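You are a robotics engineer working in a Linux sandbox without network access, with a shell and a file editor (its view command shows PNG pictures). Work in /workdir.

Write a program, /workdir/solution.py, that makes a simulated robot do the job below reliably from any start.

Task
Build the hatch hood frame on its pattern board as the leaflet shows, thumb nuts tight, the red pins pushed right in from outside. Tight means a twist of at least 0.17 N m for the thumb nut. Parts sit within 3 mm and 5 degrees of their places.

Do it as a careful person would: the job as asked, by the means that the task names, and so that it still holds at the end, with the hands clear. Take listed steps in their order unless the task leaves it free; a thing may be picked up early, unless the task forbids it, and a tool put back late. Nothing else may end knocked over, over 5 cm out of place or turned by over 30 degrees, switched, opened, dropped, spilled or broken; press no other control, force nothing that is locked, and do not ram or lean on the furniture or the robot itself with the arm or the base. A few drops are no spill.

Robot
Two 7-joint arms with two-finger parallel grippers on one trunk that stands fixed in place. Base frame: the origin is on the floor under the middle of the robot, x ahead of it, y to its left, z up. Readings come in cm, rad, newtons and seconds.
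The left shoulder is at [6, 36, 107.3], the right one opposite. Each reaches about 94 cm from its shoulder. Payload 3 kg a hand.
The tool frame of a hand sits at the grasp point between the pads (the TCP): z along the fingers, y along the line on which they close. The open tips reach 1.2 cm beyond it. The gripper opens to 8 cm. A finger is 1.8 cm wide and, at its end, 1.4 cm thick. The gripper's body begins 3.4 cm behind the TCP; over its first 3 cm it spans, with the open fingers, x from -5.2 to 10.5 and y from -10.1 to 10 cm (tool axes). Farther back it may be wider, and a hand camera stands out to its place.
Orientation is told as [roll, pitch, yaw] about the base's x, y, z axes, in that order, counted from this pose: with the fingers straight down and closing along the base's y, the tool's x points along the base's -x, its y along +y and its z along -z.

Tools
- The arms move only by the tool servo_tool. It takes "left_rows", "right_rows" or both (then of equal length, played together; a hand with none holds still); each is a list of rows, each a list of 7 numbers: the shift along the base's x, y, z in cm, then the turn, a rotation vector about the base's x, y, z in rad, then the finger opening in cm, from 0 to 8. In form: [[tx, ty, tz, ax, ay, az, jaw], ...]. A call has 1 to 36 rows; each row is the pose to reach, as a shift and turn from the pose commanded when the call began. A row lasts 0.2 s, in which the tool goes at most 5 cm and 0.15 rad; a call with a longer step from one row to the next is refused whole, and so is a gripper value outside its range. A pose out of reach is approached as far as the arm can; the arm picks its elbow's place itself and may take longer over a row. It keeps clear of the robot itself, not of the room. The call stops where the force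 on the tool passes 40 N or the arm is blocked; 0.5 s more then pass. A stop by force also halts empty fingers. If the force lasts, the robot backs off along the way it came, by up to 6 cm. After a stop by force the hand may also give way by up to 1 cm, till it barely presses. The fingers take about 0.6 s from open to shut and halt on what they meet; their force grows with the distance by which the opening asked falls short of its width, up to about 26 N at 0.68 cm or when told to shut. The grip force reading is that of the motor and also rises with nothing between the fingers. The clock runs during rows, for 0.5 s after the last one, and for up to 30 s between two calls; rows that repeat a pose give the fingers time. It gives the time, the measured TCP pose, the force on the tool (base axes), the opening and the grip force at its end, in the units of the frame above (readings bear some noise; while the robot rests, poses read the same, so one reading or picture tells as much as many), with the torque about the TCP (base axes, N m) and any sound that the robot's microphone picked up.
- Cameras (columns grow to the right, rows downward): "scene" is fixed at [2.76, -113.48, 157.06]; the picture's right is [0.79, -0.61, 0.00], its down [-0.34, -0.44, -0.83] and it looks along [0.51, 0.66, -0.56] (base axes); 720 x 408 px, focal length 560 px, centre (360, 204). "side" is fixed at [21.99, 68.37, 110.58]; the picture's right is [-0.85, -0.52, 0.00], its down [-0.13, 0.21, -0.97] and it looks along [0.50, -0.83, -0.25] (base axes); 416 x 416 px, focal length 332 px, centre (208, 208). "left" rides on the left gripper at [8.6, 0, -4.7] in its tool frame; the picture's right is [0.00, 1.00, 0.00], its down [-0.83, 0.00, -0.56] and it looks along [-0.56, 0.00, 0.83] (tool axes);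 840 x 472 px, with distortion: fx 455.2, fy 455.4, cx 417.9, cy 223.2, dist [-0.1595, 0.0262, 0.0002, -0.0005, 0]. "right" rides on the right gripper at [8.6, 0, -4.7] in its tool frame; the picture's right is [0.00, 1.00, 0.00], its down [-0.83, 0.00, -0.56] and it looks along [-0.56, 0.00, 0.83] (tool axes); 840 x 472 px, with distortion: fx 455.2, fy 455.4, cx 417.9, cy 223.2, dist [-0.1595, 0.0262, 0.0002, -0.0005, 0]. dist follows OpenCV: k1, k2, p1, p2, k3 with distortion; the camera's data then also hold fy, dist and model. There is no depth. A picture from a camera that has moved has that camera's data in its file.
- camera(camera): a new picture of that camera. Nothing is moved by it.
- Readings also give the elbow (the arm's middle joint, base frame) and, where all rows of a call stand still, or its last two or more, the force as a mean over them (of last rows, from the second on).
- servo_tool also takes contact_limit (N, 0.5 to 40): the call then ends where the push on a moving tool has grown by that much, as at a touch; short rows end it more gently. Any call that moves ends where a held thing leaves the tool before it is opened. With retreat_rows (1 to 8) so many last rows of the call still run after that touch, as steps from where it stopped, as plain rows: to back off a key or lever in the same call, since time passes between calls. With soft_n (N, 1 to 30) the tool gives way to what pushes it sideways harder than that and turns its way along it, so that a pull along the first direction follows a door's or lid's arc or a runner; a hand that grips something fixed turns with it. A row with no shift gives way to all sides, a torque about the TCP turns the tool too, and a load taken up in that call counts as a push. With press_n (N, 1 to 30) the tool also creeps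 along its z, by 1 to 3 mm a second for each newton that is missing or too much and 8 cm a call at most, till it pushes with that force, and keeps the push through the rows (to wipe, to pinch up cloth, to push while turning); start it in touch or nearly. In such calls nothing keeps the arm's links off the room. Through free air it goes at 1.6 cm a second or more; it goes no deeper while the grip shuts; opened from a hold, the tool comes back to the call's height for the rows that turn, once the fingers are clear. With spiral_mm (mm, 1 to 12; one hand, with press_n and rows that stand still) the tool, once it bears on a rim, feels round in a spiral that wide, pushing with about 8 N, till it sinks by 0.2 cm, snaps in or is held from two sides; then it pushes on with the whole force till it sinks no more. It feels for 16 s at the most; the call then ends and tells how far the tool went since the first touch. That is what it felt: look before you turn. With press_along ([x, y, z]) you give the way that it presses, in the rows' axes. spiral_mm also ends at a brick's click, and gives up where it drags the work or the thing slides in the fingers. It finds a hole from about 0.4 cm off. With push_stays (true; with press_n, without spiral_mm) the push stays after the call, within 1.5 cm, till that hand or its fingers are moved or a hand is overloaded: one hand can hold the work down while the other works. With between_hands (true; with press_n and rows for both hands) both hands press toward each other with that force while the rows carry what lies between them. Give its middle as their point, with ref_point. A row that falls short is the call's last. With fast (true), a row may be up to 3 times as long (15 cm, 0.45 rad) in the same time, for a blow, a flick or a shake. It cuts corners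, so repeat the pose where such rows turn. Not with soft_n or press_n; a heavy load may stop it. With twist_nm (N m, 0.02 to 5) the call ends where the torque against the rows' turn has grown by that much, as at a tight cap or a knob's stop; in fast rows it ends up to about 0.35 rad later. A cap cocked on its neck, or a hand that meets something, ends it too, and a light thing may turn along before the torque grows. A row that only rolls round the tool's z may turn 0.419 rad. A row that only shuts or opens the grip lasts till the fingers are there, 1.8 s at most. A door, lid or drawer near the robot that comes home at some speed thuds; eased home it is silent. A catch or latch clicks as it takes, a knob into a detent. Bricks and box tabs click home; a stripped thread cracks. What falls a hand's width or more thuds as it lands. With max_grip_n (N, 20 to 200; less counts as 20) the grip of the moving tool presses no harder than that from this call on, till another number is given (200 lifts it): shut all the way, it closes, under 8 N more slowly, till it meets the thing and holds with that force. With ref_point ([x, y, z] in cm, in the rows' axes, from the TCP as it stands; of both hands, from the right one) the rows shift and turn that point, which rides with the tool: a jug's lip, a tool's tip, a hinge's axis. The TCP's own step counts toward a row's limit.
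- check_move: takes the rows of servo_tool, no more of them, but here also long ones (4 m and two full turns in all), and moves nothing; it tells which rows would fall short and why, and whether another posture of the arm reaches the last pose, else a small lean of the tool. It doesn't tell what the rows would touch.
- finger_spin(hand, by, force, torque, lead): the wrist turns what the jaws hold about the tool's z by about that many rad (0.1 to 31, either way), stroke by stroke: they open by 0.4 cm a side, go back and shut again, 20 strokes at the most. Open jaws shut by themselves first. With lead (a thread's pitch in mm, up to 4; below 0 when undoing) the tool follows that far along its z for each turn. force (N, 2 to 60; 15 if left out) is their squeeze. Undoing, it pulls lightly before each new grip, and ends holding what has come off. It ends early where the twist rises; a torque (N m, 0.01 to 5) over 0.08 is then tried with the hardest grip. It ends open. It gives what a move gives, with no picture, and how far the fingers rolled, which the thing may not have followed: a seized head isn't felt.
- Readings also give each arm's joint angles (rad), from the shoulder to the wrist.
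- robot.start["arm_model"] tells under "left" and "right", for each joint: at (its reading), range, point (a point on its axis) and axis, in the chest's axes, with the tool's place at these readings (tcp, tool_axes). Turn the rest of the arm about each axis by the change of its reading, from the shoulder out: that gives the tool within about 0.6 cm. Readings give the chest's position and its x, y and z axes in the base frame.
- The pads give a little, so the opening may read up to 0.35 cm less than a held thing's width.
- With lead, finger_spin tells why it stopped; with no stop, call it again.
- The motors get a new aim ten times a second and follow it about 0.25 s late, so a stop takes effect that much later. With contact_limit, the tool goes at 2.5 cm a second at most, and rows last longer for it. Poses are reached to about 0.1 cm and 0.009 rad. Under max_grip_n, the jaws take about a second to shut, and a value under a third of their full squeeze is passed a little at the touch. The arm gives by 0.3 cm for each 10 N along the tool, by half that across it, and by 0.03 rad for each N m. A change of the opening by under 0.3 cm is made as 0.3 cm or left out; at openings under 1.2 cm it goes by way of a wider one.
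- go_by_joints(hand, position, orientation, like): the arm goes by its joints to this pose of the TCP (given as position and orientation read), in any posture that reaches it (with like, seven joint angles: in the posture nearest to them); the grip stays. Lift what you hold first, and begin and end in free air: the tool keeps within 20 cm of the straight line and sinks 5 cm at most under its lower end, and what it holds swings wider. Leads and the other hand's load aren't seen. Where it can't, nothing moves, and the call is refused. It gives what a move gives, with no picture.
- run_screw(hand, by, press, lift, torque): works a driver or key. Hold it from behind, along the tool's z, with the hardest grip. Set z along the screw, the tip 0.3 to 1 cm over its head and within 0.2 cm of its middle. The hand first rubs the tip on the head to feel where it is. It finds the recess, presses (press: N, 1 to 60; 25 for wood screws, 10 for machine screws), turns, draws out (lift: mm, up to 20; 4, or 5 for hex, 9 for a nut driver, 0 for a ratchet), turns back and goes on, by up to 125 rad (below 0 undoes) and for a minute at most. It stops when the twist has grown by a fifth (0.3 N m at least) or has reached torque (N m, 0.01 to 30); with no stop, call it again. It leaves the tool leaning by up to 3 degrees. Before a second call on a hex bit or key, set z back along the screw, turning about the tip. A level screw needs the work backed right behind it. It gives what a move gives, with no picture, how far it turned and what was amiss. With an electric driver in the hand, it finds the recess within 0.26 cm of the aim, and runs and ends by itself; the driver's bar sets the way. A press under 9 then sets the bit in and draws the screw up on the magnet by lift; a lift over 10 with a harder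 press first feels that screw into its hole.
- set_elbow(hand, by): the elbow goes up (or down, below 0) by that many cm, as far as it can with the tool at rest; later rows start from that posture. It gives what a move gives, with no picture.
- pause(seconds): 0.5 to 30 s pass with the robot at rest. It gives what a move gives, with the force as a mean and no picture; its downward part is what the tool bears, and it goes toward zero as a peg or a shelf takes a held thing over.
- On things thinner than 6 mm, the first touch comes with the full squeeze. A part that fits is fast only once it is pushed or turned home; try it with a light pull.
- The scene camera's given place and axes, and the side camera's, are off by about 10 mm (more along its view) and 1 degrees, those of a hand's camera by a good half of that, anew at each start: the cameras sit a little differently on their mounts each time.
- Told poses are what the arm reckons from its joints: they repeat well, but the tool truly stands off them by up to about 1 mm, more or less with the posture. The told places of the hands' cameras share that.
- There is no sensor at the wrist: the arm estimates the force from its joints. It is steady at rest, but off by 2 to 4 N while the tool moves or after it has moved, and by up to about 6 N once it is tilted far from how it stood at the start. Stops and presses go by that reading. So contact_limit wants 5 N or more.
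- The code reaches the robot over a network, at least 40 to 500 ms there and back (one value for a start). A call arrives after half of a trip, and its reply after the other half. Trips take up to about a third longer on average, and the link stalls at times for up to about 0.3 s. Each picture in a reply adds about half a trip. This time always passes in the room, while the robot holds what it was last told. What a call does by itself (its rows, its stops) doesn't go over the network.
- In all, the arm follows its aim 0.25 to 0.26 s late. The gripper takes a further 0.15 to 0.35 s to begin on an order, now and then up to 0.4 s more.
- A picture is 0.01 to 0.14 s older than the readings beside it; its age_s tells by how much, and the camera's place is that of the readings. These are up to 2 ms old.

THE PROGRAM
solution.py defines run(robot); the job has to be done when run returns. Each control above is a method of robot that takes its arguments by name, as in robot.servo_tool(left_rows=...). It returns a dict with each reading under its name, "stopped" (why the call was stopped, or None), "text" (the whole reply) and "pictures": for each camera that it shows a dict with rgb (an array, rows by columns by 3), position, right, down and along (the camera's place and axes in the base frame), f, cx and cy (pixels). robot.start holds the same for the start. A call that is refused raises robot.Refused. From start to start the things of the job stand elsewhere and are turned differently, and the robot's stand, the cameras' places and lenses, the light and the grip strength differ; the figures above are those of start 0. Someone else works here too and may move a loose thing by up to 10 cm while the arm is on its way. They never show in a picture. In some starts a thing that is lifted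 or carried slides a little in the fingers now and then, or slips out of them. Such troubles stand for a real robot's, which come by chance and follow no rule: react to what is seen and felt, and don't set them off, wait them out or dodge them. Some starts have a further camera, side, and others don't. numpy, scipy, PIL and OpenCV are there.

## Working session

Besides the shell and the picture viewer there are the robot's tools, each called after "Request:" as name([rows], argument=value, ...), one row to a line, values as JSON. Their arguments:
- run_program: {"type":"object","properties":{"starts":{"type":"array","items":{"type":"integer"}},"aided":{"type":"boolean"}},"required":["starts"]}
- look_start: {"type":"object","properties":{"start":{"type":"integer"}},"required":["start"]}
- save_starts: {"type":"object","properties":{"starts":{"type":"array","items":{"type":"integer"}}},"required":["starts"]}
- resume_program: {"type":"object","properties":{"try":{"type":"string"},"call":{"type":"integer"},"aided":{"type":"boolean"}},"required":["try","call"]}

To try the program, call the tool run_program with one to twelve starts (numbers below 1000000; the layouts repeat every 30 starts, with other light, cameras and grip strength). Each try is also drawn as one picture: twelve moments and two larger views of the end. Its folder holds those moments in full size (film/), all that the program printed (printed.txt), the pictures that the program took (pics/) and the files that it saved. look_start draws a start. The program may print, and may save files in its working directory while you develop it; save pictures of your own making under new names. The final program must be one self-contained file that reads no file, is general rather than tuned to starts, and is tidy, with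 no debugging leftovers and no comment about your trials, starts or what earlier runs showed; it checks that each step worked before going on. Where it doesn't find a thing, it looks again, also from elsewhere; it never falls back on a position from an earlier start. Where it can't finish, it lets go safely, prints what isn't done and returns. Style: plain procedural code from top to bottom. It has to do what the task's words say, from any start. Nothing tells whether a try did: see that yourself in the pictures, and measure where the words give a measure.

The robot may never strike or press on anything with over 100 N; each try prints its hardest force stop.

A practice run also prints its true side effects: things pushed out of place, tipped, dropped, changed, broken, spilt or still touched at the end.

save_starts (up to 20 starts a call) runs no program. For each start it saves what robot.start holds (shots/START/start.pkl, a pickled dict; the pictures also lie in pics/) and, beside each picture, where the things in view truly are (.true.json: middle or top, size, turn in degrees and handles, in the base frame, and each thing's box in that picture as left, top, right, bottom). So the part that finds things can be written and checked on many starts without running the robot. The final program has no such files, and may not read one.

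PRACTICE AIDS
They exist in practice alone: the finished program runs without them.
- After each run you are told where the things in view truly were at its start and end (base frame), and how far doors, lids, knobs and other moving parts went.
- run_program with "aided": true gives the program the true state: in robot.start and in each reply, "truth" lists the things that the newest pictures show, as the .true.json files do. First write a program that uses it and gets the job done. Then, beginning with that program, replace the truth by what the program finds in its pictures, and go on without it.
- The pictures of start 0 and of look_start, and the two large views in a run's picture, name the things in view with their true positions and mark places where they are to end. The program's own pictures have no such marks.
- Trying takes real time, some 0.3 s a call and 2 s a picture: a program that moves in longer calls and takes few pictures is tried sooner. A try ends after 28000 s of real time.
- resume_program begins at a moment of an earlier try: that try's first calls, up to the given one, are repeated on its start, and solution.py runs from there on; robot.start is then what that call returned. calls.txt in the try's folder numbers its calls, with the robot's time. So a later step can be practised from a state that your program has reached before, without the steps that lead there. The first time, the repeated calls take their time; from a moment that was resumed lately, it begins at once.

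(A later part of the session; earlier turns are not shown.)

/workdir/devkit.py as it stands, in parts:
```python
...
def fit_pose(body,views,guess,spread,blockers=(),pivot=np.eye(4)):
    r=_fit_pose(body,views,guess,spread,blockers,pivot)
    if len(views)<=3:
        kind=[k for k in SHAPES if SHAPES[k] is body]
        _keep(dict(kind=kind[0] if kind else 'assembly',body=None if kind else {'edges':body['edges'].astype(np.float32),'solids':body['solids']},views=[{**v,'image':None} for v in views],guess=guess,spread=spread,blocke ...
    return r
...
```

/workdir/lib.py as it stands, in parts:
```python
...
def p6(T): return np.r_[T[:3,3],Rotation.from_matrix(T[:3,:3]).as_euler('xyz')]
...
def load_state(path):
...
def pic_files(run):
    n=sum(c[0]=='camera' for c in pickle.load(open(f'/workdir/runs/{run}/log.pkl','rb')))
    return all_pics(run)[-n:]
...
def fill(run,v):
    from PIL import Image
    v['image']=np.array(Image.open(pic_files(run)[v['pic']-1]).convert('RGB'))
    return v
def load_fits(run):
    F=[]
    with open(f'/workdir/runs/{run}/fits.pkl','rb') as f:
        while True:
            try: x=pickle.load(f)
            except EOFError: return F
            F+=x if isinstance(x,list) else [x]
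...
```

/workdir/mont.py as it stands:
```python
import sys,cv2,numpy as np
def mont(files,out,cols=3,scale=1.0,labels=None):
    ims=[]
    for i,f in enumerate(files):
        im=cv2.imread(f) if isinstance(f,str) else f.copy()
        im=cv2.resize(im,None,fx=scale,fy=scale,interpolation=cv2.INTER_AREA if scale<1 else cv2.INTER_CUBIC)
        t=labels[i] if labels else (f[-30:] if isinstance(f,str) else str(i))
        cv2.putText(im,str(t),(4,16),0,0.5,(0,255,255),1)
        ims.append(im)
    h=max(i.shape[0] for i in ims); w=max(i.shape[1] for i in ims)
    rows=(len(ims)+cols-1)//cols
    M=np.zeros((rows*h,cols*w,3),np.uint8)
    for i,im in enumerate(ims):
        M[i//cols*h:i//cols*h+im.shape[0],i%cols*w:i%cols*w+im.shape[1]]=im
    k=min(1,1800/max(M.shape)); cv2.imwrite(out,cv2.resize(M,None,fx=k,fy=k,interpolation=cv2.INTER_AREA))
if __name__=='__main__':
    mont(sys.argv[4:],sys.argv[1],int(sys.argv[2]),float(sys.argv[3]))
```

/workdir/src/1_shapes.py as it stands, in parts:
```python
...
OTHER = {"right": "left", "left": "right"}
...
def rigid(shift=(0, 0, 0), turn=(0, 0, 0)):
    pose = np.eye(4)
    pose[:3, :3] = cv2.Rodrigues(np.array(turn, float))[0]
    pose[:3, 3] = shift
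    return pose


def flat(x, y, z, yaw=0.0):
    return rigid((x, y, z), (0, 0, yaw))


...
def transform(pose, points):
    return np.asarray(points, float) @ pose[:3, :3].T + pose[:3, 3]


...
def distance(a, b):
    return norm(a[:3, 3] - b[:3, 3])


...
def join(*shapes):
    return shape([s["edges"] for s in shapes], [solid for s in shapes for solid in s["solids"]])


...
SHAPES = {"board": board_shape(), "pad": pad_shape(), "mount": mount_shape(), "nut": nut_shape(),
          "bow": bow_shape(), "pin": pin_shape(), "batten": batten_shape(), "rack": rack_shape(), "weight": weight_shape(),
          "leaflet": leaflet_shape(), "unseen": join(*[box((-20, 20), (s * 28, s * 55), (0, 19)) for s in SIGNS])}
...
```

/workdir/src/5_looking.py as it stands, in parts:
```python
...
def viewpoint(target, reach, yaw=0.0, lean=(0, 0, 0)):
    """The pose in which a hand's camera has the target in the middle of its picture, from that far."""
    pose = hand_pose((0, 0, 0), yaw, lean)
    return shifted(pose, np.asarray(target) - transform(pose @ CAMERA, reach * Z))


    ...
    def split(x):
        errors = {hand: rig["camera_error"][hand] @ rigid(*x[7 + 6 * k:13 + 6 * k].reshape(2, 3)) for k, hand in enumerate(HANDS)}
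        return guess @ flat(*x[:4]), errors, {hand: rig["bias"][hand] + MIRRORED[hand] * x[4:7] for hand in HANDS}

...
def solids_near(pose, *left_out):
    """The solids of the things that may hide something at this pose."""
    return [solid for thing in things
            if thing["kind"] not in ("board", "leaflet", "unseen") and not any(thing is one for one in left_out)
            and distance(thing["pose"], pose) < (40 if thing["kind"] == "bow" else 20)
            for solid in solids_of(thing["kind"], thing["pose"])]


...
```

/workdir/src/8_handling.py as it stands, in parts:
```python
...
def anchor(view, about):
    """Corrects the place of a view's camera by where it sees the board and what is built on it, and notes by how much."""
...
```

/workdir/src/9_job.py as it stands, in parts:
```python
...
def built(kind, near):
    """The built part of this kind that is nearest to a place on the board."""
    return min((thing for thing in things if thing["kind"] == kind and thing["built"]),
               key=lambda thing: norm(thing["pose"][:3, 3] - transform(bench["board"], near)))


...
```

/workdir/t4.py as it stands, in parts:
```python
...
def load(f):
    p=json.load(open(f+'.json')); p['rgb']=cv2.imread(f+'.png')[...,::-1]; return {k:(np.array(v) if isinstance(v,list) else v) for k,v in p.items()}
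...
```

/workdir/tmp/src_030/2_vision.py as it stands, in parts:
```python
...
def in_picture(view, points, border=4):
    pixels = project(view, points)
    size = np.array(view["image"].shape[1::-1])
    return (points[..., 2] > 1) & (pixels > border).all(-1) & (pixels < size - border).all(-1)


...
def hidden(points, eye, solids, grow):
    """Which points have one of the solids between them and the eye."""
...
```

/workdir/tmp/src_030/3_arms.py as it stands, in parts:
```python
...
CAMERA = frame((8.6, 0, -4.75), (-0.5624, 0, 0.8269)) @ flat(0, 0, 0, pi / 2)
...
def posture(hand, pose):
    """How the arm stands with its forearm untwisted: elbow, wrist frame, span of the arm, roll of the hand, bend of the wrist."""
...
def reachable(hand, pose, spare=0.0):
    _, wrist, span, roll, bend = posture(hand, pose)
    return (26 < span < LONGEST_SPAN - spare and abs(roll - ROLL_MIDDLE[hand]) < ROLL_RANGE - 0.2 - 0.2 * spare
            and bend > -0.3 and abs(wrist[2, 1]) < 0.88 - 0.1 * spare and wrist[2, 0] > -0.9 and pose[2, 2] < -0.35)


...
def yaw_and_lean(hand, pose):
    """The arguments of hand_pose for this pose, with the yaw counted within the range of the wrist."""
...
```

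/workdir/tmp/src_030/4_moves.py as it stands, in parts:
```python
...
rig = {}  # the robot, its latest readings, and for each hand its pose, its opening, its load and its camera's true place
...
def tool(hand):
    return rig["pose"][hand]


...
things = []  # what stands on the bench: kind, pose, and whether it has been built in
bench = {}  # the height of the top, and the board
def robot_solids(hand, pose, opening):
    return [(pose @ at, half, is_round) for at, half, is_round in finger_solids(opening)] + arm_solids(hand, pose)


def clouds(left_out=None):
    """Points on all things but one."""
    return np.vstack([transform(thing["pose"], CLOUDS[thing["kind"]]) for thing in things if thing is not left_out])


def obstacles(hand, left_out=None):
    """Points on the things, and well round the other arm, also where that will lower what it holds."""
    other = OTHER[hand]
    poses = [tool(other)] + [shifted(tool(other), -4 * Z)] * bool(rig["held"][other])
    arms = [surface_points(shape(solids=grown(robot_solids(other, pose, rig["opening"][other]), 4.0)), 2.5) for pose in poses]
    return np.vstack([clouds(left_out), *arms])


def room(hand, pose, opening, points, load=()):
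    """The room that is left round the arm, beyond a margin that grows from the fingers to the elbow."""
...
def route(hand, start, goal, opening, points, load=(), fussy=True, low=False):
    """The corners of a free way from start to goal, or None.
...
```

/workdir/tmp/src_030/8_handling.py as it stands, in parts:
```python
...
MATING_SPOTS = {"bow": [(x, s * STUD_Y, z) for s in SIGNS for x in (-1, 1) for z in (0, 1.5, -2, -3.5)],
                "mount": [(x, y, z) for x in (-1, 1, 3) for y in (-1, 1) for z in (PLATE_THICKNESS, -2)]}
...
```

```bash
cd /workdir && export OMP_NUM_THREADS=1 OPENBLAS_NUM_THREADS=1 && grep "plan bow" runs/030_*/notes.txt | cut -c1-170 | awk '{$2="";$3="";$4="";print}' | cut -c1-140; cat > t46.py <<'E'
from lib import *
import time
load_state('030_start30/t1536')
part=rig['held']['right']; print(p6(part['pose']),p6(tool('right')),p6(tool('left')), posture('right',tool('right'))[0])
hand='left'; spots=transform(part['pose'],MATING_SPOTS['bow']); earlier=[]; steep=-0.3; reaches=(16,22,28,34,40,46); left_out=[part]
target, points = spots.mean(0), obstacles(hand)
blockers = solids_near(rigid(target), *left_out) + robot_solids(OTHER[hand], tool(OTHER[hand]), rig["opening"][OTHER[hand]])
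present_yaw, options = yaw_and_lean(hand, tool(hand))[0], []
for reach, yaw, tilt in itertools.product(reaches, np.arange(-8, 8) * pi / 8, (-0.75,-0.5, -0.25, 0.0, 0.25, 0.45)):
    pose = viewpoint(target, reach, yaw, transform(flat(0, 0, 0, yaw), tilt * Y))
    if reachable(hand, pose, 1.0):
        eye = pose @ CAMERA
        r=room(hand,pose,8.0,points)
        covered = hidden(spots, eye[:3, 3], blockers + robot_solids(hand, pose, 8.0)[:6], 0.3)
        share = np.mean(in_picture(rig["view"][hand], transform(inv(eye), spots), 30) & ~covered)
        if r>-1.5: print(reach,round(yaw,2),tilt,'room %.2f %.2f share %.2f'%(r,room(hand,pose,8.0,clouds()),share),pose[:3,3], route(hand,tool(hand),pose,8.0,points,fussy=False) is not None)
E
python t46.py
```

```text
runs/030_start27/notes.txt:    =====plan bow 1 0 left watched [ 0. 0. 15. -3.142 0. -1.571] from [73.971 32.086 74.698 0. 0. 1.578] to
runs/030_start27/notes.txt:    =====plan bow 1 0 right watched [ 0. 2.75 15. -2.742 0. 1.571] from [57.146 2.831 73.898 0. 0. -3.126] t
runs/030_start27/notes.txt:1022    bow 1 0 right watched [ 0. -2.75 15. 2.842 0. 1.571] from [57.234 2.475 73.898 0. 0. -3.113] t
runs/030_start27/notes.txt:1045    bow -1 0 left watched [ 0. 0. 15. 3.142 0. 1.571] from [74.026 24.886 74.698 0. 0. 1.578] t
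runs/030_start28/notes.txt:    =====plan bow 1 0 left watched [ 0. 0. 15. 3.142 0. 1.571] from [73.939 32.03 74.823 0. 0. 1.575] to
runs/030_start28/notes.txt:    =====plan bow 1 0 right watched [ 0. -2.75 15. -2.742 0. -1.571] from [57.137 3.016 74.023 0. 0. 0.009] to
runs/030_start28/notes.txt:    =====plan bow 1 0 right watched [ 0. 2.75 15. 2.842 0. -1.571] from [57.185 2.721 74.023 0. 0. 0.011] to
runs/030_start28/notes.txt:    =====plan bow -1 0 left watched [ 0. 0. 15. 3.142 0. 1.571] from [73.969 24.83 74.823 0. 0. 1.575] t
runs/030_start29/notes.txt:    =====plan bow 1 0 left watched [ 0. 0. 15. 3.142 0. 1.571] from [73.923 32.044 74.69 0. 0. 1.574] to
runs/030_start29/notes.txt:    =====plan bow 1 0 right watched [ 0. -2.75 15. -2.742 0. -1.571] from [57.296 2.922 73.89 0. 0. 0.002] to
runs/030_start29/notes.txt:    =====plan bow 1 0 right watched [ 0. 2.75 15. -2.742 0. 1.571] from [57.32 2.68 73.89 0. 0. -3.127] t
runs/030_start29/notes.txt:    =====plan bow 1 0 right watched [ 0. -2.75 15. 2.842 0. 1.571] from [57.367 2.615 73.89 0. 0. -3.118] t
runs/030_start29/notes.txt:    =====plan bow 1 0 right watched [ 0. 2.75 15. -2.742 0. 1.571] from [57.477 2.642 73.89 0. 0. -3.117] t
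runs/030_start29/notes.txt:    =====plan bow 1 0 right watched [ 0. -2.75 15. 2.842 0. 1.571] from [57.538 2.606 73.89 0. 0. -3.116] t
runs/030_start29/notes.txt:    =====plan bow 1 0 right watched [ 0. 0. 15. 2.933 -0.294 1.632] from [57.652 2.69 73.89 0. 0. -3.11 ] t
runs/030_start29/notes.txt:    =====plan bow 1 0 right watched [ 0. 2.75 15. -2.742 0. 1.571] from [57.664 2.956 73.89 0. 0. -3.11 ] t
runs/030_start29/notes.txt:    =====plan bow 1 0 right watched [ 0. 0. 15. 2.933 -0.294 1.632] from [57.705 2.882 73.89 0. 0. -3.109] t
runs/030_start30/notes.txt:    =====plan bow 1 0 right watched [ 0. 2.75 15. -2.637 -0.132 -1.643] from [74.093 19.827 74.924 0. 0. 1.57 ] t
runs/030_start30/notes.txt:    =====plan bow 1 0 right watched [ 0. -2.75 15. -2.637 -0.132 1.498] from [73.989 19.974 74.924 0. 0. -1.573] 
runs/030_start30/notes.txt:    =====plan bow 1 0 right watched [ 0. 2.75 15. -2.637 -0.132 -1.643] from [74.039 19.947 74.924 0. 0. 1.569] t
runs/030_start30/notes.txt:    =====plan bow 1 0 right watched [ 0. 2.75 15. -2.637 -0.132 -1.643] from [74.098 19.925 74.924 0. 0. 1.567] t
runs/030_start30/notes.txt:    =====plan bow 1 0 right watched [ 0. -2.75 15. -2.637 -0.132 1.498] from [74.069 19.908 74.924 0. 0. -1.574] 
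runs/030_start30/notes.txt:    =====plan bow 1 0 right watched [ 0. -2.75 15. -2.637 -0.132 1.498] from [74.104 19.936 74.924 0. 0. -1.575] 
runs/030_start30/notes.txt:    =====plan bow 1 0 left watched [ 0. 0. 15. -3.142 0. -1.571] from [74.107 19.895 74.924 0. 0. 1.569] to
runs/030_start30/notes.txt:    =====plan bow 1 0 right watched [ 0. -2.75 15. 2.842 0. 1.571] from [67.87 5.115 74.124 0. 0. -0.789] t
runs/030_start30/notes.txt:    =====plan bow -1 0 left watched [ 0. 0. 15. 3.04 0.149 1.556] from [74.042 27.199 74.924 0. 0. 1.568] t
runs/030_start31/notes.txt:    =====plan bow 1 0 left watched [ 0. 0. 15. 3.142 0. 1.571] from [73.911 32.012 74.724 0. 0. 1.573] to
runs/030_start31/notes.txt:    =====plan bow 1 0 right watched [ 0. -2.75 15. -2.742 0. -1.571] from [57.21 2.792 73.924 0. 0. 0.006] to
runs/030_start31/notes.txt:    =====plan bow 1 0 right watched [ 0. 2.75 15. 2.842 0. -1.571] from [57.174 2.748 73.924 0. 0. 0.013] t
runs/030_start31/notes.txt:    =====plan bow -1 0 left watched [ 0. 0. 15. 3.142 0. 1.571] from [73.926 24.812 74.724 0. 0. 1.573] t
runs/030_start34/notes.txt:    =====plan bow 1 0 left watched [ 0. 0. 15. 3.142 0. 1.571] from [73.943 31.988 74.807 0. 0. 1.565] to
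runs/030_start34/notes.txt:    =====plan bow 1 0 right watched [ 0. -2.75 15. -2.742 0. -1.571] from [57.222 2.883 74.007 0. 0. -0.006] to
runs/030_start34/notes.txt:    =====plan bow 1 0 right watched [ 0. 2.75 15. 2.842 0. -1.571] from [57.05 2.918 74.007 0. 0. -0. ] t
runs/030_start34/notes.txt:    =====plan bow -1 0 left watched [ 0. 0. 15. 3.142 0. 1.571] from [73.903 24.788 74.807 0. 0. 1.565] t
runs/030_start35/notes.txt:    =====plan bow 1 0 left watched [ 0. 0. 15. 3.142 0. 1.571] from [73.994 32.177 74.864 0. 0. 1.571] to
runs/030_start35/notes.txt:    =====plan bow 1 0 right watched [ 0. -2.75 15. -2.742 0. -1.571] from [57.334 3.083 74.064 0. 0. -0.003] to
runs/030_start35/notes.txt:    =====plan bow 1 0 right watched [ 0. 2.75 15. -2.742 0. 1.571] from [57.177 3.099 74.064 0. 0. -3.135] t
runs/030_start35/notes.txt:    =====plan bow 1 0 right watched [ 0. -2.75 15. 2.842 0. 1.571] from [56.97 3.202 74.064 0. 0. -3.125] t
runs/030_start35/notes.txt:    =====plan bow -1 0 left watched [ 0. 0. 15. 3.142 0. 1.571] from [73.998 24.977 74.864 0. 0. 1.571] t
runs/030_start37/notes.txt:    =====plan bow 1 0 left watched [ 0. 0. 15. 3.142 0. 1.571] from [73.976 32.014 74.9 0. 0. 1.567] to
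runs/030_start37/notes.txt:    =====plan bow 1 0 right watched [ 0. -2.75 15. -2.742 0. -1.571] from [57.396 3.321 74.1 0. 0. -0.009] t
runs/030_start37/notes.txt:    =====plan bow 1 0 right watched [ 0. 2.75 15. -2.742 0. 1.571] from [57.155 3.378 74.1 0. 0. 3.137] t
runs/030_start37/notes.txt:    =====plan bow 1 0 right watched [ 0. -2.75 15. -2.742 0. -1.571] from [57.033 3.464 74.1 0. 0. -0.008] t
runs/030_start37/notes.txt:    =====plan bow 1 0 right watched [ 0. 2.75 15. 2.738 -0.138 -1.512] from [56.855 3.591 74.1 0. 0. -0.005] t
runs/030_start37/notes.txt:    =====plan bow -1 0 left watched [ 0. 0. 15. 3.142 0. 1.571] from [73.949 24.814 74.9 0. 0. 1.567] t
[ 86.923 -15.943  81.824  -0.      0.     -0.006] [ 86.941 -13.193  96.824  -2.637  -0.132  -1.649] [60.007 57.639 99.135  3.141  0.    -3.141] [ 32.689 -22.579 120.501]
34 -1.18 -0.75 room 1.13 1.70 share 0.50 [77.883  5.882 90.748] True
40 -1.18 -0.75 room 1.70 1.70 share 0.50 [75.644 11.288 92.078] True
40 -1.18 -0.5 room -0.03 1.70 share 0.50 [77.06   7.869 99.02 ] True
40 -0.79 -0.75 room 1.26 1.70 share 0.50 [66.082  4.898 92.078] True
40 -0.39 -0.75 room -1.09 1.70 share 0.62 [59.692 -4.664 92.078] False
46 -1.18 -0.75 room -1.40 -1.40 share 0.50 [73.405 16.693 93.408] True
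46 -1.18 -0.5 room 1.70 1.70 share 0.50 [ 75.017  12.802 101.756] True
46 -0.79 -0.75 room 1.70 1.70 share 0.50 [61.945  9.035 93.408] True
46 -0.79 -0.5 room -0.52 1.70 share 0.56 [ 64.923   6.057 101.756] True
46 -0.39 -0.75 room 0.91 1.70 share 0.62 [54.287 -2.425 93.408] True
```

```bash
cd /workdir && export OMP_NUM_THREADS=1 OPENBLAS_NUM_THREADS=1 && cat t38.py; cat t32.py | head -50; grep -v "cand\|anchor" runs/030_start29/notes.txt | awk '/plan mount -1 -1/{p=1} p' | head -30 | cut -c1-190
```

```text
from lib import *
import sys,os
for run in sys.argv[1:]:
  if not os.path.exists(f'runs/{run}/s11.pkl'): continue
  F=load_fits(run); load_state(run+'/s11'); B=inv(bench['board']); seen=set()
  for f in F:
    if f['kind']=='bow' and len(f['views'])==2 and f['call'] not in seen and f['result'][0][2,3]>78.5:
        sx=np.sign(transform(B,f['result'][0][:3,3])[0]); ms=[built('mount',(sx*5.8,s*13,0)) for s in SIGNS]
        seen.add(f['call']); V=[fill(run,dict(v)) for v in f['views']]; o=''; ys=[]
        for m in ms:
            p,q,n=fit_pose(SHAPES['mount'],V,m['pose'],[.1,.1,0,0,0,.03],solids_near(m['pose'],m)+solids_of('bow',f['result'][0]),rigid((5.2,0,0)))
            o+=' | %s yaw %.3f (was %s) q %.2f'%(transform(B@p,(5.2,0,0))[:2],wrap(2*yaw_of(B@p))/2,transform(B@m['pose'],(5.2,0,0))[:2],q); ys.append(transform(B@p,(5.2,0,0))[1])
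        print(run,f['call'],o,'gap %.2f'%(ys[0]-ys[1]-26))
from lib import *
import sys,os,re
for d in sorted(sum([glob.glob(f'runs/{r}*') for r in sys.argv[1:]],[])):
    run=d[5:]
    if not os.path.exists(d+'/s6.pkl'): continue
    load_state(run+'/s6'); B=inv(bench['board']); o=run
    tries={}; cur=None
    for l in open(d+'/notes.txt'):
        w=l.split()
        if len(w)>6 and w[3]=='=====plan': cur=tuple(w[4:7])
        if len(w)>4 and w[3]=='pushed': tries[cur]=tries.get(cur,0)+1
    for sx in (1,-1):
        f=[transform(B@built('mount',(sx*5.8,s*13,0))['pose'],(5.2,0,0)) for s in SIGNS]
        pg=[transform(B@built('pad',(0,s*13,0))['pose'],(8.3*sx*np.sign((B@built('pad',(0,s*13,0))['pose'])[0,0]),0,0)) for s in SIGNS]
        o+=' | y %.2f %.2f peg %.2f %.2f gap %.2f tries %s'%(f[0][1]-13,f[1][1]+13,pg[0][1]-13,pg[1][1]+13,f[0][1]-f[1][1]-26,tries.get(('bow',str(sx),'0')))
    print(o,'| pins',[v for k,v in tries.items() if k[0]=='pin'],'nuts',[v for k,v in tries.items() if k[0]=='nut'],'m',[v for k,v in tries.items() if k[0]=='mount'])
 176    411 p59 =====plan mount -1 -1 right shift [ 5.2   -0.288  2.785  3.142 -0.5    1.571] from [ 90.098 -51.198  73.89    0.      0.     -2.054] to [ 64.549 -51.031  73.89    0.      0. 
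 178    420 p60 measure mount 0.735 331 [-0.063  0.019 -0.005  0.     0.     0.003] near 0.73 far 0.73 colour 1.00
 180    424 p60 feel False -0.016 [-2.7 -1.2  0.4]
 181    425 p60 shut 2.81 25.6 [-2.5 -1.1  0.8]
 184    431 p60 !! servo_tool stopped in row 7 (right hand): the force on the tool changed by as much as was asked; the commanded pose now l []
 184    433 p60 feel True 0.225 [ 0.  -0.7  0.7]
 185    434 p60 feel False 0.215 [-1.1 -1.   6.4]
 189    438 p61 measure mount 0.745 328 [-0.083  0.097  0.028  0.     0.     0.006] near 0.75 far 0.74 colour 1.00
 189    438 p61 =====plan mount -1 -1 right fit [5.2   0.    2.1   3.142 0.    3.142] from [ 64.632 -51.128  73.89    0.      0.     -3.134] to [ 70.02  -24.033  76.29    0.      0.      3.1
 191    444 p62 measure mount 0.655 393 [-0.039 -0.11   0.036  0.     0.     0.006] near 0.65 far 0.66 colour 1.00
 193    447 p62 feel False 0.0 [-0.4 -0.8 -0.5]
 194    449 p62 shut 1.91 25.5 [-0.7 -0.9 -0.7]
 197    454 p63 measure mount 0.62 310 [ 0.051  0.083 -0.041  0.001 -0.012  0.005] near 0.62 far 0.62 colour 0.67
 197    454 p63 align [ 0.051  0.083 -1.459] [ 0.001 -0.012 -0.005]
 199    456 p64 measure mount 0.633 309 [-0.031  0.017  0.004  0.    -0.001 -0.006] near 0.63 far 0.63 colour 1.00
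 199    456 p64 align [-0.031  0.017 -0.004] [ 0.    -0.001  0.006]
 200    456 p64 !! servo_tool stopped in row 8 (right hand): the force on the tool passed its limit at 40 N (the readings are from after the []
 200    458 p64 feel True 0.208 [ 0.4 -0.8  0.5]
 201    459 p64 feel False 0.198 [-0.6 -1.3  6.4]
 201    459 p64 pushed 0.048
 202    459 p65 measure mount 0.568 306 [ 0.013 -0.14   0.042  0.001  0.002  0.003] near 0.57 far 0.57 colour 1.00
 202    459 p65 seated [-0.01   0.063 -0.08 ] [-0.002 -0.001  0.005]
 205    463 p66 measure mount 0.626 393 [ 0.066 -0.023  0.005 -0.001 -0.     0.053] near 0.63 far 0.63 colour 1.00
 205    463 p66 built mount True [ 0.056  0.04  -0.085] [-0.003 -0.001 -0.048]
 205    463 p66 truth [84.3, 1.9, 78.0]/-90.0 [67.4, 2.0, 78.0]/90.0 [67.2, -24.2, 78.0]/93.0 [84.3, -23.9, 78.0]/-90.0
 205    463 p66 STATE s6
 205    463 p66 =====plan nut 1 1 left fit [ 0.     0.     1.9    3.142 -0.25  -0.393] from [60.997  5.496 73.89   0.     0.     0.   ] to [81.556  1.999 77.59   0.     0.     0.002] False
 209    485 p67 measure nut 0.549 114 [ 0.119 -0.024  0.007  0.     0.     0.   ] near 0.55 far 0.55 colour 1.00
 211    488 p67 feel False 0.03 [-0.3 -1.1 -0.4]
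 212    490 p67 shut 2.28 26.4 [ 0.  -0.7 -0.1]
```

```bash
cd /workdir && export OMP_NUM_THREADS=1 OPENBLAS_NUM_THREADS=1 && python t32.py 030 | cut -c1-200; cat > t52.py <<'E'
from lib import *
import sys,os
# mount fork positions seen in the pictures taken at each nut (before / after tightening)
for run in sys.argv[1:]:
  if not os.path.exists(f'runs/{run}/s10.pkl'): continue
  F=load_fits(run); load_state(run+'/s10'); B=inv(bench['board']); files=pic_files(run)
  c6,c10=(pickle.load(open(f'runs/{run}/s{k}.pkl','rb'))[3] for k in (6,10))
  R={}
  for f in F:
    if f['kind']=='nut' and c6<f['call']<=c10 and f['result'][0][2,3]>76 and f['spread'][0]<0.15 and abs(f['spread'][2]-0.05)<1e-6:
        p=transform(B,f['result'][0][:3,3]); key=(int(np.sign(p[0])),int(np.sign(p[1]))); m=built('mount',p)
        V=[fill(run,dict(v)) for v in f['views']]
        q,qual,n=fit_pose(SHAPES['mount'],V,m['pose'],[.05,.05,0,0,0,.03],solids_near(m['pose'],m))
        R[key]='%s %+.2f->%+.2f q%.2f n%d'%(key,transform(B@m['pose'],(5.2,0,0))[1]-13*key[1],transform(B@q,(5.2,0,0))[1]-13*key[1],qual,n)
  print(run,*R.values(),sep=' | ')
E
python t52.py $(cd runs; ls -d 030_*)
```

```text
030_start27 | y 0.02 -0.06 peg 0.01 -0.08 gap 0.07 tries 1 | y 0.01 0.00 peg -0.00 -0.09 gap 0.01 tries 1 | pins [1, 1, 1, 8] nuts [1, 2, 1, 1] m [1, 1, 1, 1]
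030_start28 | y 0.08 -0.02 peg 0.04 -0.08 gap 0.10 tries 1 | y -0.04 -0.07 peg 0.02 -0.04 gap 0.02 tries 1 | pins [1, 1, 1, 1] nuts [1, 1, 2, 1] m [1, 1, 1, 1]
030_start29 | y 0.00 -0.03 peg -0.02 0.00 gap 0.04 tries 12 | y 0.05 -0.29 peg -0.01 -0.02 gap 0.34 tries None | pins [] nuts [1, 1, 1, 1] m [1, 1, 2, 1]
030_start30 | y 0.05 -0.02 peg -0.01 0.03 gap 0.06 tries 1 | y 0.08 0.04 peg -0.01 0.01 gap 0.04 tries 1 | pins [1, 1, 1, 1] nuts [1, 1, 1, 1] m [1, 1, 1, 1]
030_start31 | y -0.05 -0.05 peg 0.01 0.04 gap -0.00 tries 1 | y 0.00 -0.07 peg 0.03 0.00 gap 0.07 tries 1 | pins [2, 1, 1, 1] nuts [1, 2, 1, 1] m [1, 1, 1, 1]
030_start34 | y -0.05 -0.01 peg 0.09 -0.12 gap -0.03 tries 1 | y 0.05 0.07 peg 0.07 -0.07 gap -0.02 tries 1 | pins [1, 1, 1, 1] nuts [1, 1, 1, 2] m [1, 1, 1, 1]
030_start35 | y 0.07 -0.01 peg -0.02 0.02 gap 0.08 tries 1 | y 0.06 0.04 peg -0.04 0.04 gap 0.02 tries 1 | pins [1, 1, 1, 1] nuts [1, 1, 1, 1] m [1, 1, 1, 1]
030_start37 | y 0.05 -0.05 peg 0.14 0.04 gap 0.09 tries 1 | y -0.02 -0.03 peg 0.14 0.00 gap 0.01 tries 1 | pins [1, 1, 1, 6] nuts [1, 1, 2, 1] m [1, 1, 1, 1]
030_start27 | (1, 1) +0.02->-0.00 q0.55 n312 | (1, -1) -0.06->-0.06 q0.61 n248 | (-1, 1) +0.01->+0.02 q0.59 n358 | (-1, -1) +0.00->-0.02 q0.55 n297
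030_start28 | (1, 1) +0.08->+0.08 q0.62 n315 | (1, -1) -0.02->-0.02 q0.56 n298 | (-1, 1) -0.04->-0.04 q0.63 n355 | (-1, -1) -0.07->-0.08 q0.55 n304
030_start29 | (1, 1) +0.00->+0.00 q0.60 n310 | (1, -1) -0.03->-0.02 q0.54 n299 | (-1, 1) +0.05->+0.05 q0.59 n354 | (-1, -1) -0.29->-0.29 q0.57 n308
030_start30 | (1, 1) +0.05->+0.05 q0.54 n249 | (1, -1) -0.02->-0.02 q0.61 n238 | (-1, 1) +0.08->+0.06 q0.48 n240 | (-1, -1) +0.04->+0.03 q0.54 n308
030_start31 | (1, 1) -0.05->-0.03 q0.60 n311 | (1, -1) -0.05->-0.06 q0.60 n295 | (-1, 1) +0.00->+0.01 q0.61 n352 | (-1, -1) -0.07->-0.07 q0.60 n304
030_start34 | (1, 1) -0.05->-0.02 q0.63 n314 | (1, -1) -0.01->-0.01 q0.64 n241 | (-1, 1) +0.05->+0.05 q0.61 n353 | (-1, -1) +0.07->+0.06 q0.55 n305
030_start35 | (1, 1) +0.07->+0.08 q0.62 n312 | (1, -1) -0.01->-0.01 q0.62 n255 | (-1, 1) +0.06->+0.07 q0.58 n351 | (-1, -1) +0.04->+0.02 q0.56 n299
030_start37 | (1, 1) +0.05->+0.06 q0.59 n315 | (1, -1) -0.05->-0.05 q0.59 n303 | (-1, 1) -0.02->-0.02 q0.61 n348 | (-1, -1) -0.03->-0.04 q0.56 n285
```

```bash
cd /workdir && export OMP_NUM_THREADS=1 OPENBLAS_NUM_THREADS=1 && grep "truth" runs/030_start29/notes.txt | sed -n 1,10p | cut -c1-200; cat > t52.py <<'E'
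from lib import *
import sys,os
# mount fork positions seen in the pictures of each mount's check and each nut's check, anchored on the board only
for run in sys.argv[1:]:
  if not os.path.exists(f'runs/{run}/s10.pkl'): continue
  F=load_fits(run); load_state(run+'/s10'); b0=bench['board']; files=pic_files(run)
  b,rig['camera_error'],rig['bias']=pickle.load(open(f'tmp/cal_{run}.pkl','rb'))
  for t in things: t['pose']=b@inv(b0)@t['pose']
  bench['board']=b; B=inv(b)
  c2,c6,c10=(pickle.load(open(f'runs/{run}/s{k}.pkl','rb'))[3] for k in (2,6,10))
  R={}; all_things=list(things)
  for f in F:
    if f['kind'] in('nut','mount') and c2<f['call']<=c10 and f['result'][0][2,3]>76 and f['spread'][0]==0.1 and abs(f['spread'][2]-0.05)<1e-6:
        p=transform(B,f['result'][0][:3,3]); key=(int(np.sign(p[0])),int(np.sign(p[1]))); things[:]=all_things; m=built('mount',p)
        things[:]=[t for t in all_things if t['kind']!='nut' or f['kind']=='nut' and distance(t['pose'],m['pose'])<2]
        for t in things: t['was']=t['built']; t['built']=t['kind']=='board'
        V=[fill(run,dict(v)) for v in f['views']]
        for v in V:
            v['eye']=v['told']@rig['camera_error'][v['hand']]; _n=note; note=lambda *a:0; anchor(v,m['pose'][:3,3]); note=_n
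        for t in things: t['built']=t['was']
        q,qual,n=fit_pose(SHAPES['mount'],V,m['pose'],[.1,.1,0.02,0,0,.04],solids_near(m['pose'],m))
        R.setdefault(key,[]).append('%+.2f/%+.2f(%s)'%(transform(B@q,(0,0,0))[1]-13*key[1],transform(B@q,(5.2,0,0))[1]-13*key[1],V[0]['hand'][0]))
  print(run,*[str(k)+' '+' '.join(v) for k,v in R.items()],sep=' | ')
E
python t52.py $(cd runs; ls -d 030_*)
```

```text
  72    185 p31 truth [75.8, -24.0, 76.2]/-90.0 [74.0, 18.0, 75.0]/-90.0
 100    246 p39 truth [75.8, -24.0, 76.2]/-90.0 [75.8, 1.9, 76.2]/-90.0
 135    335 p47 truth [84.3, 1.9, 78.0]/-90.0 [61.1, -51.5, 75.6]/129.0 [88.9, -53.6, 75.6]/152.0 [78.9, -52.5, 75.6]/-95.0
 152    368 p52 truth [84.3, 1.9, 78.0]/-90.0 [61.1, -51.5, 75.6]/129.0 [88.9, -53.6, 75.6]/152.0 [84.4, -24.0, 78.0]/-90.0
 176    411 p59 truth [84.3, 1.9, 78.0]/-90.0 [67.4, 2.0, 78.0]/90.0 [88.9, -53.6, 75.6]/152.0 [84.4, -24.0, 78.0]/-90.0
 205    463 p66 truth [84.3, 1.9, 78.0]/-90.0 [67.4, 2.0, 78.0]/90.0 [67.2, -24.2, 78.0]/93.0 [84.3, -23.9, 78.0]/-90.0
 359    780 p72 truth [57.6, 18.6, 75.0]/-62.0
 442    951 p78 truth [57.6, 18.6, 75.0]/-62.0
 528   1129 p84 truth [70.0, 2.0, 77.9]/-82.0
 614   1304 p91 truth [70.0, 2.0, 77.9]/-82.0
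anchor left 0.818 198 [0.04  0.102 0.032] [-0.001 -0.001  0.001]
anchor right 0.77 221 [-0.035 -0.018  0.072] [-0.001  0.002 -0.   ]
anchor right 0.783 225 [ 0.016 -0.123  0.046] [-0.    -0.004 -0.002]
anchor right 0.865 232 [ 0.025 -0.036  0.042] [-0.002 -0.     0.001]
anchor left 0.704 141 [-0.031  0.057 -0.048] [0. 0. 0.]
anchor right 0.8 401 [-0.021 -0.094  0.079] [0.004 0.    0.   ]
anchor left 0.772 365 [-0.029  0.103 -0.006] [-0.002 -0.001  0.   ]
anchor right 0.709 290 [-0.023 -0.101  0.05 ] [-0.    -0.003 -0.   ]
030_start27 | (1, 1) -0.06/-0.02(l) -0.01/-0.02(l) | (1, -1) -0.08/-0.06(r) -0.10/-0.03(r) | (-1, 1) +0.01/+0.01(r) +0.01/+0.02(l) | (-1, -1) -0.03/-0.01(r) -0.04/-0.03(r)
anchor right 0.803 199 [ 0.059  0.007 -0.094] [-0.001 -0.001 -0.001]
anchor right 0.773 219 [ 0.002  0.056 -0.195] [-0.001  0.002 -0.001]
anchor right 0.815 221 [ 0.015  0.014 -0.124] [-0.001 -0.003 -0.001]
anchor right 0.827 222 [ 0.034  0.073 -0.141] [-0.002 -0.001  0.001]
anchor left 0.726 140 [-0.012  0.008  0.103] [-0.001 -0.     0.   ]
anchor right 0.777 400 [ 0.002  0.032 -0.115] [ 0.003  0.002 -0.001]
anchor left 0.82 322 [0.032 0.015 0.15 ] [-0.001 -0.003 -0.   ]
anchor right 0.704 277 [ 0.028  0.026 -0.158] [ 0.001 -0.002 -0.001]
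030_start28 | (1, 1) +0.00/+0.09(r) +0.02/+0.07(l) | (1, -1) -0.08/-0.00(r) -0.10/-0.01(r) | (-1, 1) -0.05/-0.07(r) -0.04/-0.05(l) | (-1, -1) +0.03/-0.07(r) +0.01/-0.08(r)
anchor left 0.838 205 [0.116 0.009 0.002] [-0.001 -0.001  0.   ]
anchor right 0.785 218 [-0.026  0.005  0.01 ] [-0.001  0.003 -0.001]
anchor right 0.886 251 [ 0.065 -0.035  0.062] [ 0.    -0.    -0.001]
anchor right 0.818 217 [0.037 0.056 0.044] [-0.002 -0.002  0.001]
anchor left 0.744 139 [-0.007 -0.047 -0.05 ] [-0.001  0.     0.   ]
anchor right 0.797 405 [ 0.009 -0.03   0.029] [ 0.003  0.001 -0.001]
anchor left 0.801 360 [-0.013  0.015 -0.018] [-0.    -0.001  0.   ]
anchor right 0.727 273 [0.035 0.007 0.053] [ 0.001 -0.002 -0.001]
030_start29 | (1, 1) -0.05/+0.00(l) -0.03/-0.02(l) | (1, -1) -0.02/-0.04(r) +0.02/+0.06(r) | (-1, 1) -0.02/-0.00(r) -0.03/+0.02(l) | (-1, -1) -0.05/-0.30(r) -0.05/-0.29(r)
anchor right 0.824 206 [-0.079 -0.143 -0.112] [-0.     0.    -0.001]
anchor right 0.803 222 [-0.1   -0.086 -0.103] [ 0.001 -0.001 -0.001]
anchor right 0.846 228 [-0.07  -0.135 -0.126] [ 0.002 -0.003 -0.001]
anchor right 0.795 222 [-0.121 -0.022 -0.113] [ 0.    -0.003  0.002]
anchor right 0.814 239 [-0.082 -0.143 -0.172] [0.    0.002 0.001]
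anchor right 0.784 369 [-0.11  -0.08  -0.082] [0.004 0.    0.   ]
anchor right 0.915 226 [-0.132 -0.093 -0.189] [ 0.    -0.001 -0.002]
anchor right 0.725 335 [-0.073 -0.013 -0.106] [ 0.001 -0.002  0.001]
030_start30 | (1, 1) -0.03/+0.07(r) -0.01/+0.07(r) | (1, -1) +0.03/-0.02(r) +0.00/-0.03(r) | (-1, 1) +0.05/+0.08(r) +0.01/+0.07(r) | (-1, -1) +0.02/+0.04(r) -0.00/+0.03(r)
anchor left 0.853 184 [0.013 0.004 0.12 ] [-0.002 -0.001  0.001]
anchor right 0.785 210 [ 0.025 -0.057 -0.064] [-0.001  0.003 -0.002]
anchor right 0.804 216 [-0.01  -0.111 -0.026] [ 0.001 -0.004 -0.001]
anchor right 0.817 211 [-0.008 -0.029 -0.035] [-0.001 -0.002  0.002]
anchor left 0.726 136 [0.    0.014 0.01 ] [-0.001  0.    -0.   ]
anchor right 0.809 381 [ 0.014 -0.056 -0.011] [0.004 0.002 0.   ]
anchor left 0.799 333 [-0.     0.04   0.062] [-0.001 -0.002 -0.   ]
anchor right 0.741 206 [-0.066 -0.018 -0.173] [ 0.001  0.002 -0.001]
030_start31 | (1, 1) -0.06/-0.04(l) -0.01/-0.03(l) | (1, -1) +0.05/-0.05(r) +0.03/-0.07(r) | (-1, 1) -0.04/-0.00(r) -0.05/+0.02(l) | (-1, -1) -0.06/-0.08(r) -0.02/-0.01(r)
anchor left 0.823 201 [ 0.023 -0.073  0.096] [-0.001 -0.001 -0.   ]
anchor right 0.775 218 [ 0.018  0.067 -0.066] [-0.001  0.004 -0.002]
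anchor right 0.808 226 [ 0.017  0.009 -0.026] [ 0.001 -0.004 -0.001]
anchor right 0.81 231 [ 0.025  0.065 -0.055] [-0.001 -0.002  0.001]
anchor left 0.759 140 [-0.007 -0.061 -0.014] [-0.     0.001  0.001]
anchor right 0.802 404 [0.005 0.042 0.001] [ 0.004  0.001 -0.001]
anchor left 0.786 383 [ 0.005 -0.047  0.048] [-0.001 -0.     0.   ]
anchor right 0.708 283 [ 0.002  0.057 -0.029] [ 0.002 -0.002 -0.001]
030_start34 | (1, 1) +0.04/-0.01(l) +0.08/-0.01(l) | (1, -1) +0.03/-0.00(r) +0.03/-0.00(r) | (-1, 1) +0.09/+0.03(r) +0.09/+0.05(l) | (-1, -1) +0.02/+0.05(r) +0.01/+0.05(r)
anchor left 0.905 176 [ 0.037 -0.008  0.042] [-0.001 -0.     0.001]
anchor right 0.787 223 [-0.044 -0.016 -0.025] [-0.001  0.002 -0.002]
anchor right 0.808 226 [-0.065 -0.109 -0.026] [ 0.002 -0.004 -0.002]
anchor right 0.812 227 [-0.03  -0.046 -0.051] [-0.    -0.004  0.001]
anchor left 0.727 130 [ 0.002 -0.011 -0.036] [ 0.001  0.    -0.002]
anchor right 0.786 376 [-0.061 -0.064 -0.012] [ 0.004 -0.001 -0.   ]
anchor left 0.861 317 [0.024 0.058 0.039] [-0.    -0.003  0.001]
anchor right 0.734 312 [-0.042 -0.068 -0.022] [ 0.002 -0.004  0.   ]
030_start35 | (1, 1) +0.07/+0.08(l) +0.10/+0.13(l) | (1, -1) +0.01/-0.01(r) -0.01/-0.00(r) | (-1, 1) +0.03/+0.06(r) +0.05/+0.08(l) | (-1, -1) +0.04/+0.02(r) +0.03/+0.00(r)
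anchor left 0.873 179 [ 0.042 -0.153  0.094] [-0.001 -0.001  0.   ]
anchor right 0.779 206 [-0.012  0.131 -0.088] [ 0.001  0.003 -0.002]
anchor right 0.805 215 [-0.039  0.079 -0.038] [ 0.003 -0.003 -0.001]
anchor right 0.805 214 [ 0.003  0.136 -0.06 ] [-0.001 -0.003  0.003]
anchor left 0.742 136 [ 0.021 -0.168 -0.015] [-0.001  0.001  0.001]
anchor right 0.79 380 [-0.042  0.077 -0.003] [ 0.003 -0.001 -0.001]
anchor left 0.821 336 [ 0.002 -0.164  0.009] [-0.001 -0.002 -0.   ]
anchor right 0.705 275 [-0.015  0.088 -0.051] [ 0.002 -0.003 -0.   ]
030_start37 | (1, 1) +0.08/+0.04(l) +0.14/+0.04(l) | (1, -1) +0.02/-0.04(r) +0.00/-0.05(r) | (-1, 1) +0.05/-0.03(r) +0.06/-0.01(l) | (-1, -1) +0.04/-0.05(r) +0.03/-0.06(r)
```

```bash
cd /workdir && export OMP_NUM_THREADS=1 OPENBLAS_NUM_THREADS=1 && python - <<'E'
import glob,re,numpy as np
np.set_printoptions(suppress=True,precision=2,linewidth=200)
from collections import defaultdict
R=defaultdict(list); N=defaultdict(list)
for d in sorted(glob.glob('runs/030_*')):
    cur=None; seq=[]
    for l in open(d+'/notes.txt'):
        w=l.split()
        if len(w)<5: continue
        if w[3]=='=====plan': cur=(w[4],w[8])
        if w[3]=='align':
            seq.append(np.concatenate([np.array(x.split(),float) for x in re.findall(r'\[(.*?)\]',l)]))
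        if w[3] in('feel','TROUBLE','leaned') and seq:
            N[cur].append(len(seq))
            for a,b in zip(seq[1:],seq[2:]): R[cur].append(np.r_[a,b])
            seq=[]
for k,r in R.items():
    r=np.array(r); print(k,'n',np.bincount(N[k]),'slope',np.array([ (r[:,i]@r[:,6+i])/(r[:,i]@r[:,i]+1e-9) for i in range(6)]),'sd',r[:,6:9].std(0),100*r[:,9:].std(0))
E
grep -v "cand\|anchor" runs/030_start30/notes.txt | grep -B6 -A3 "missed" | cut -c1-220 | head -50
```

```text
('pad', 'fit') n [ 0  0 12  7  5] slope [-0.28 -0.34 -0.02  0.45 -0.08 -0.57] sd [0.03 0.04 0.03] [0.36 0.35 0.35]
('mount', 'fit') n [ 0  0 22  5  3  2  2] slope [-0.04  0.44 -0.07 -0.13 -0.01 -0.24] sd [0.04 0.09 0.03] [0.34 0.33 0.29]
('nut', 'fit') n [ 0  2 28  7] slope [-0.28 -0.29 -0.46  0.53  0.05  0.  ] sd [0.03 0.03 0.03] [0.28 0.57 0.  ]
('bow', 'watched') n [ 0 15  7  6  5  1  7] slope [-0.07 -0.21 -0.41 -0.16 -0.03 -0.41] sd [0.04 0.05 0.03] [0.31 0.21 0.3 ]
('pin', 'fit') n [ 0  2 28 10  1] slope [ 0.31 -0.38  0.02 -0.11  0.    0.  ] sd [0.1  0.03 0.02] [0.5 0.  0.4]
('batten', 'fit') n [0 0 8 0 6 5 2] slope [-0.41 -0.38  0.03  0.05 -0.04 -0.4 ] sd [0.03 0.04 0.03] [0.2  0.49 0.37]
('mount', 'watched') n [ 0  0 11  3] slope [-0.12 -0.44  1.82  0.    0.24 -0.51] sd [0.02 0.03 0.03] [0.14 0.33 0.29]
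 192    467 p66 truth [84.3, -29.0, 78.0]/-91.0 [67.3, -3.0, 78.0]/89.0 [91.3, -58.2, 75.6]/-77.0 [84.3, -3.0, 78.0]/-89.0
 192    467 p66 STATE s5
 192    467 p66 =====plan mount -1 -1 right drag [-0.545  0.089  1.572  3.142 -0.45  -0.35 ] from [ 88.556 -58.828  74.124   0.      0.      0.227] to [ 79.556 -55.828  74.124   0.      0.      0.227] True
 194    474 p67 measure mount 0.667 284 [-0.186  0.011 -0.09   0.     0.     0.004] near 0.67 far 0.67 colour 1.00
 196    478 p67 feel False 0.035 [-2.3 -1.5  2.1]
 197    480 p67 shut 0.0 24.0 [-1.9 -1.1  3.5]
 199    484 p67 TROUBLE the fingers missed the mount
 199    484 p67 truth [84.3, -29.0, 78.0]/-91.0 [67.3, -3.0, 78.0]/89.0 [91.6, -57.5, 75.6]/-86.0 [84.3, -3.0, 78.0]/-89.0
 199    484 p67 STATE t484
 208    509 p71 found mount 0.602 [ 88.753 -57.685  74.158  -0.001  -0.004   0.075]
 208    509 p71 =====plan mount -1 -1 right drag [-0.545  0.089  1.572  3.142 -0.45  -0.35 ] from [ 88.749 -57.684  74.124   0.      0.      0.075] to [ 79.749 -54.684  74.124   0.      0.      0.075] True
 210    515 p72 measure mount 0.659 277 [-0.108 -0.03  -0.1    0.     0.     0.001] near 0.66 far 0.66 colour 1.00
 212    519 p72 feel False 0.027 [-1.  -0.5  1.6]
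 213    521 p72 shut 0.0 27.5 [-0.3 -0.8  3.4]
 215    525 p72 TROUBLE the fingers missed the mount
 215    525 p72 truth [84.3, -29.0, 78.0]/-91.0 [67.3, -3.0, 78.0]/89.0 [92.1, -57.0, 75.6]/-92.0 [84.3, -3.0, 78.0]/-89.0
 215    525 p72 STATE t524
 224    566 p76 found mount 0.578 [ 89.248 -56.872  74.201   0.014   0.011  -0.032]
```

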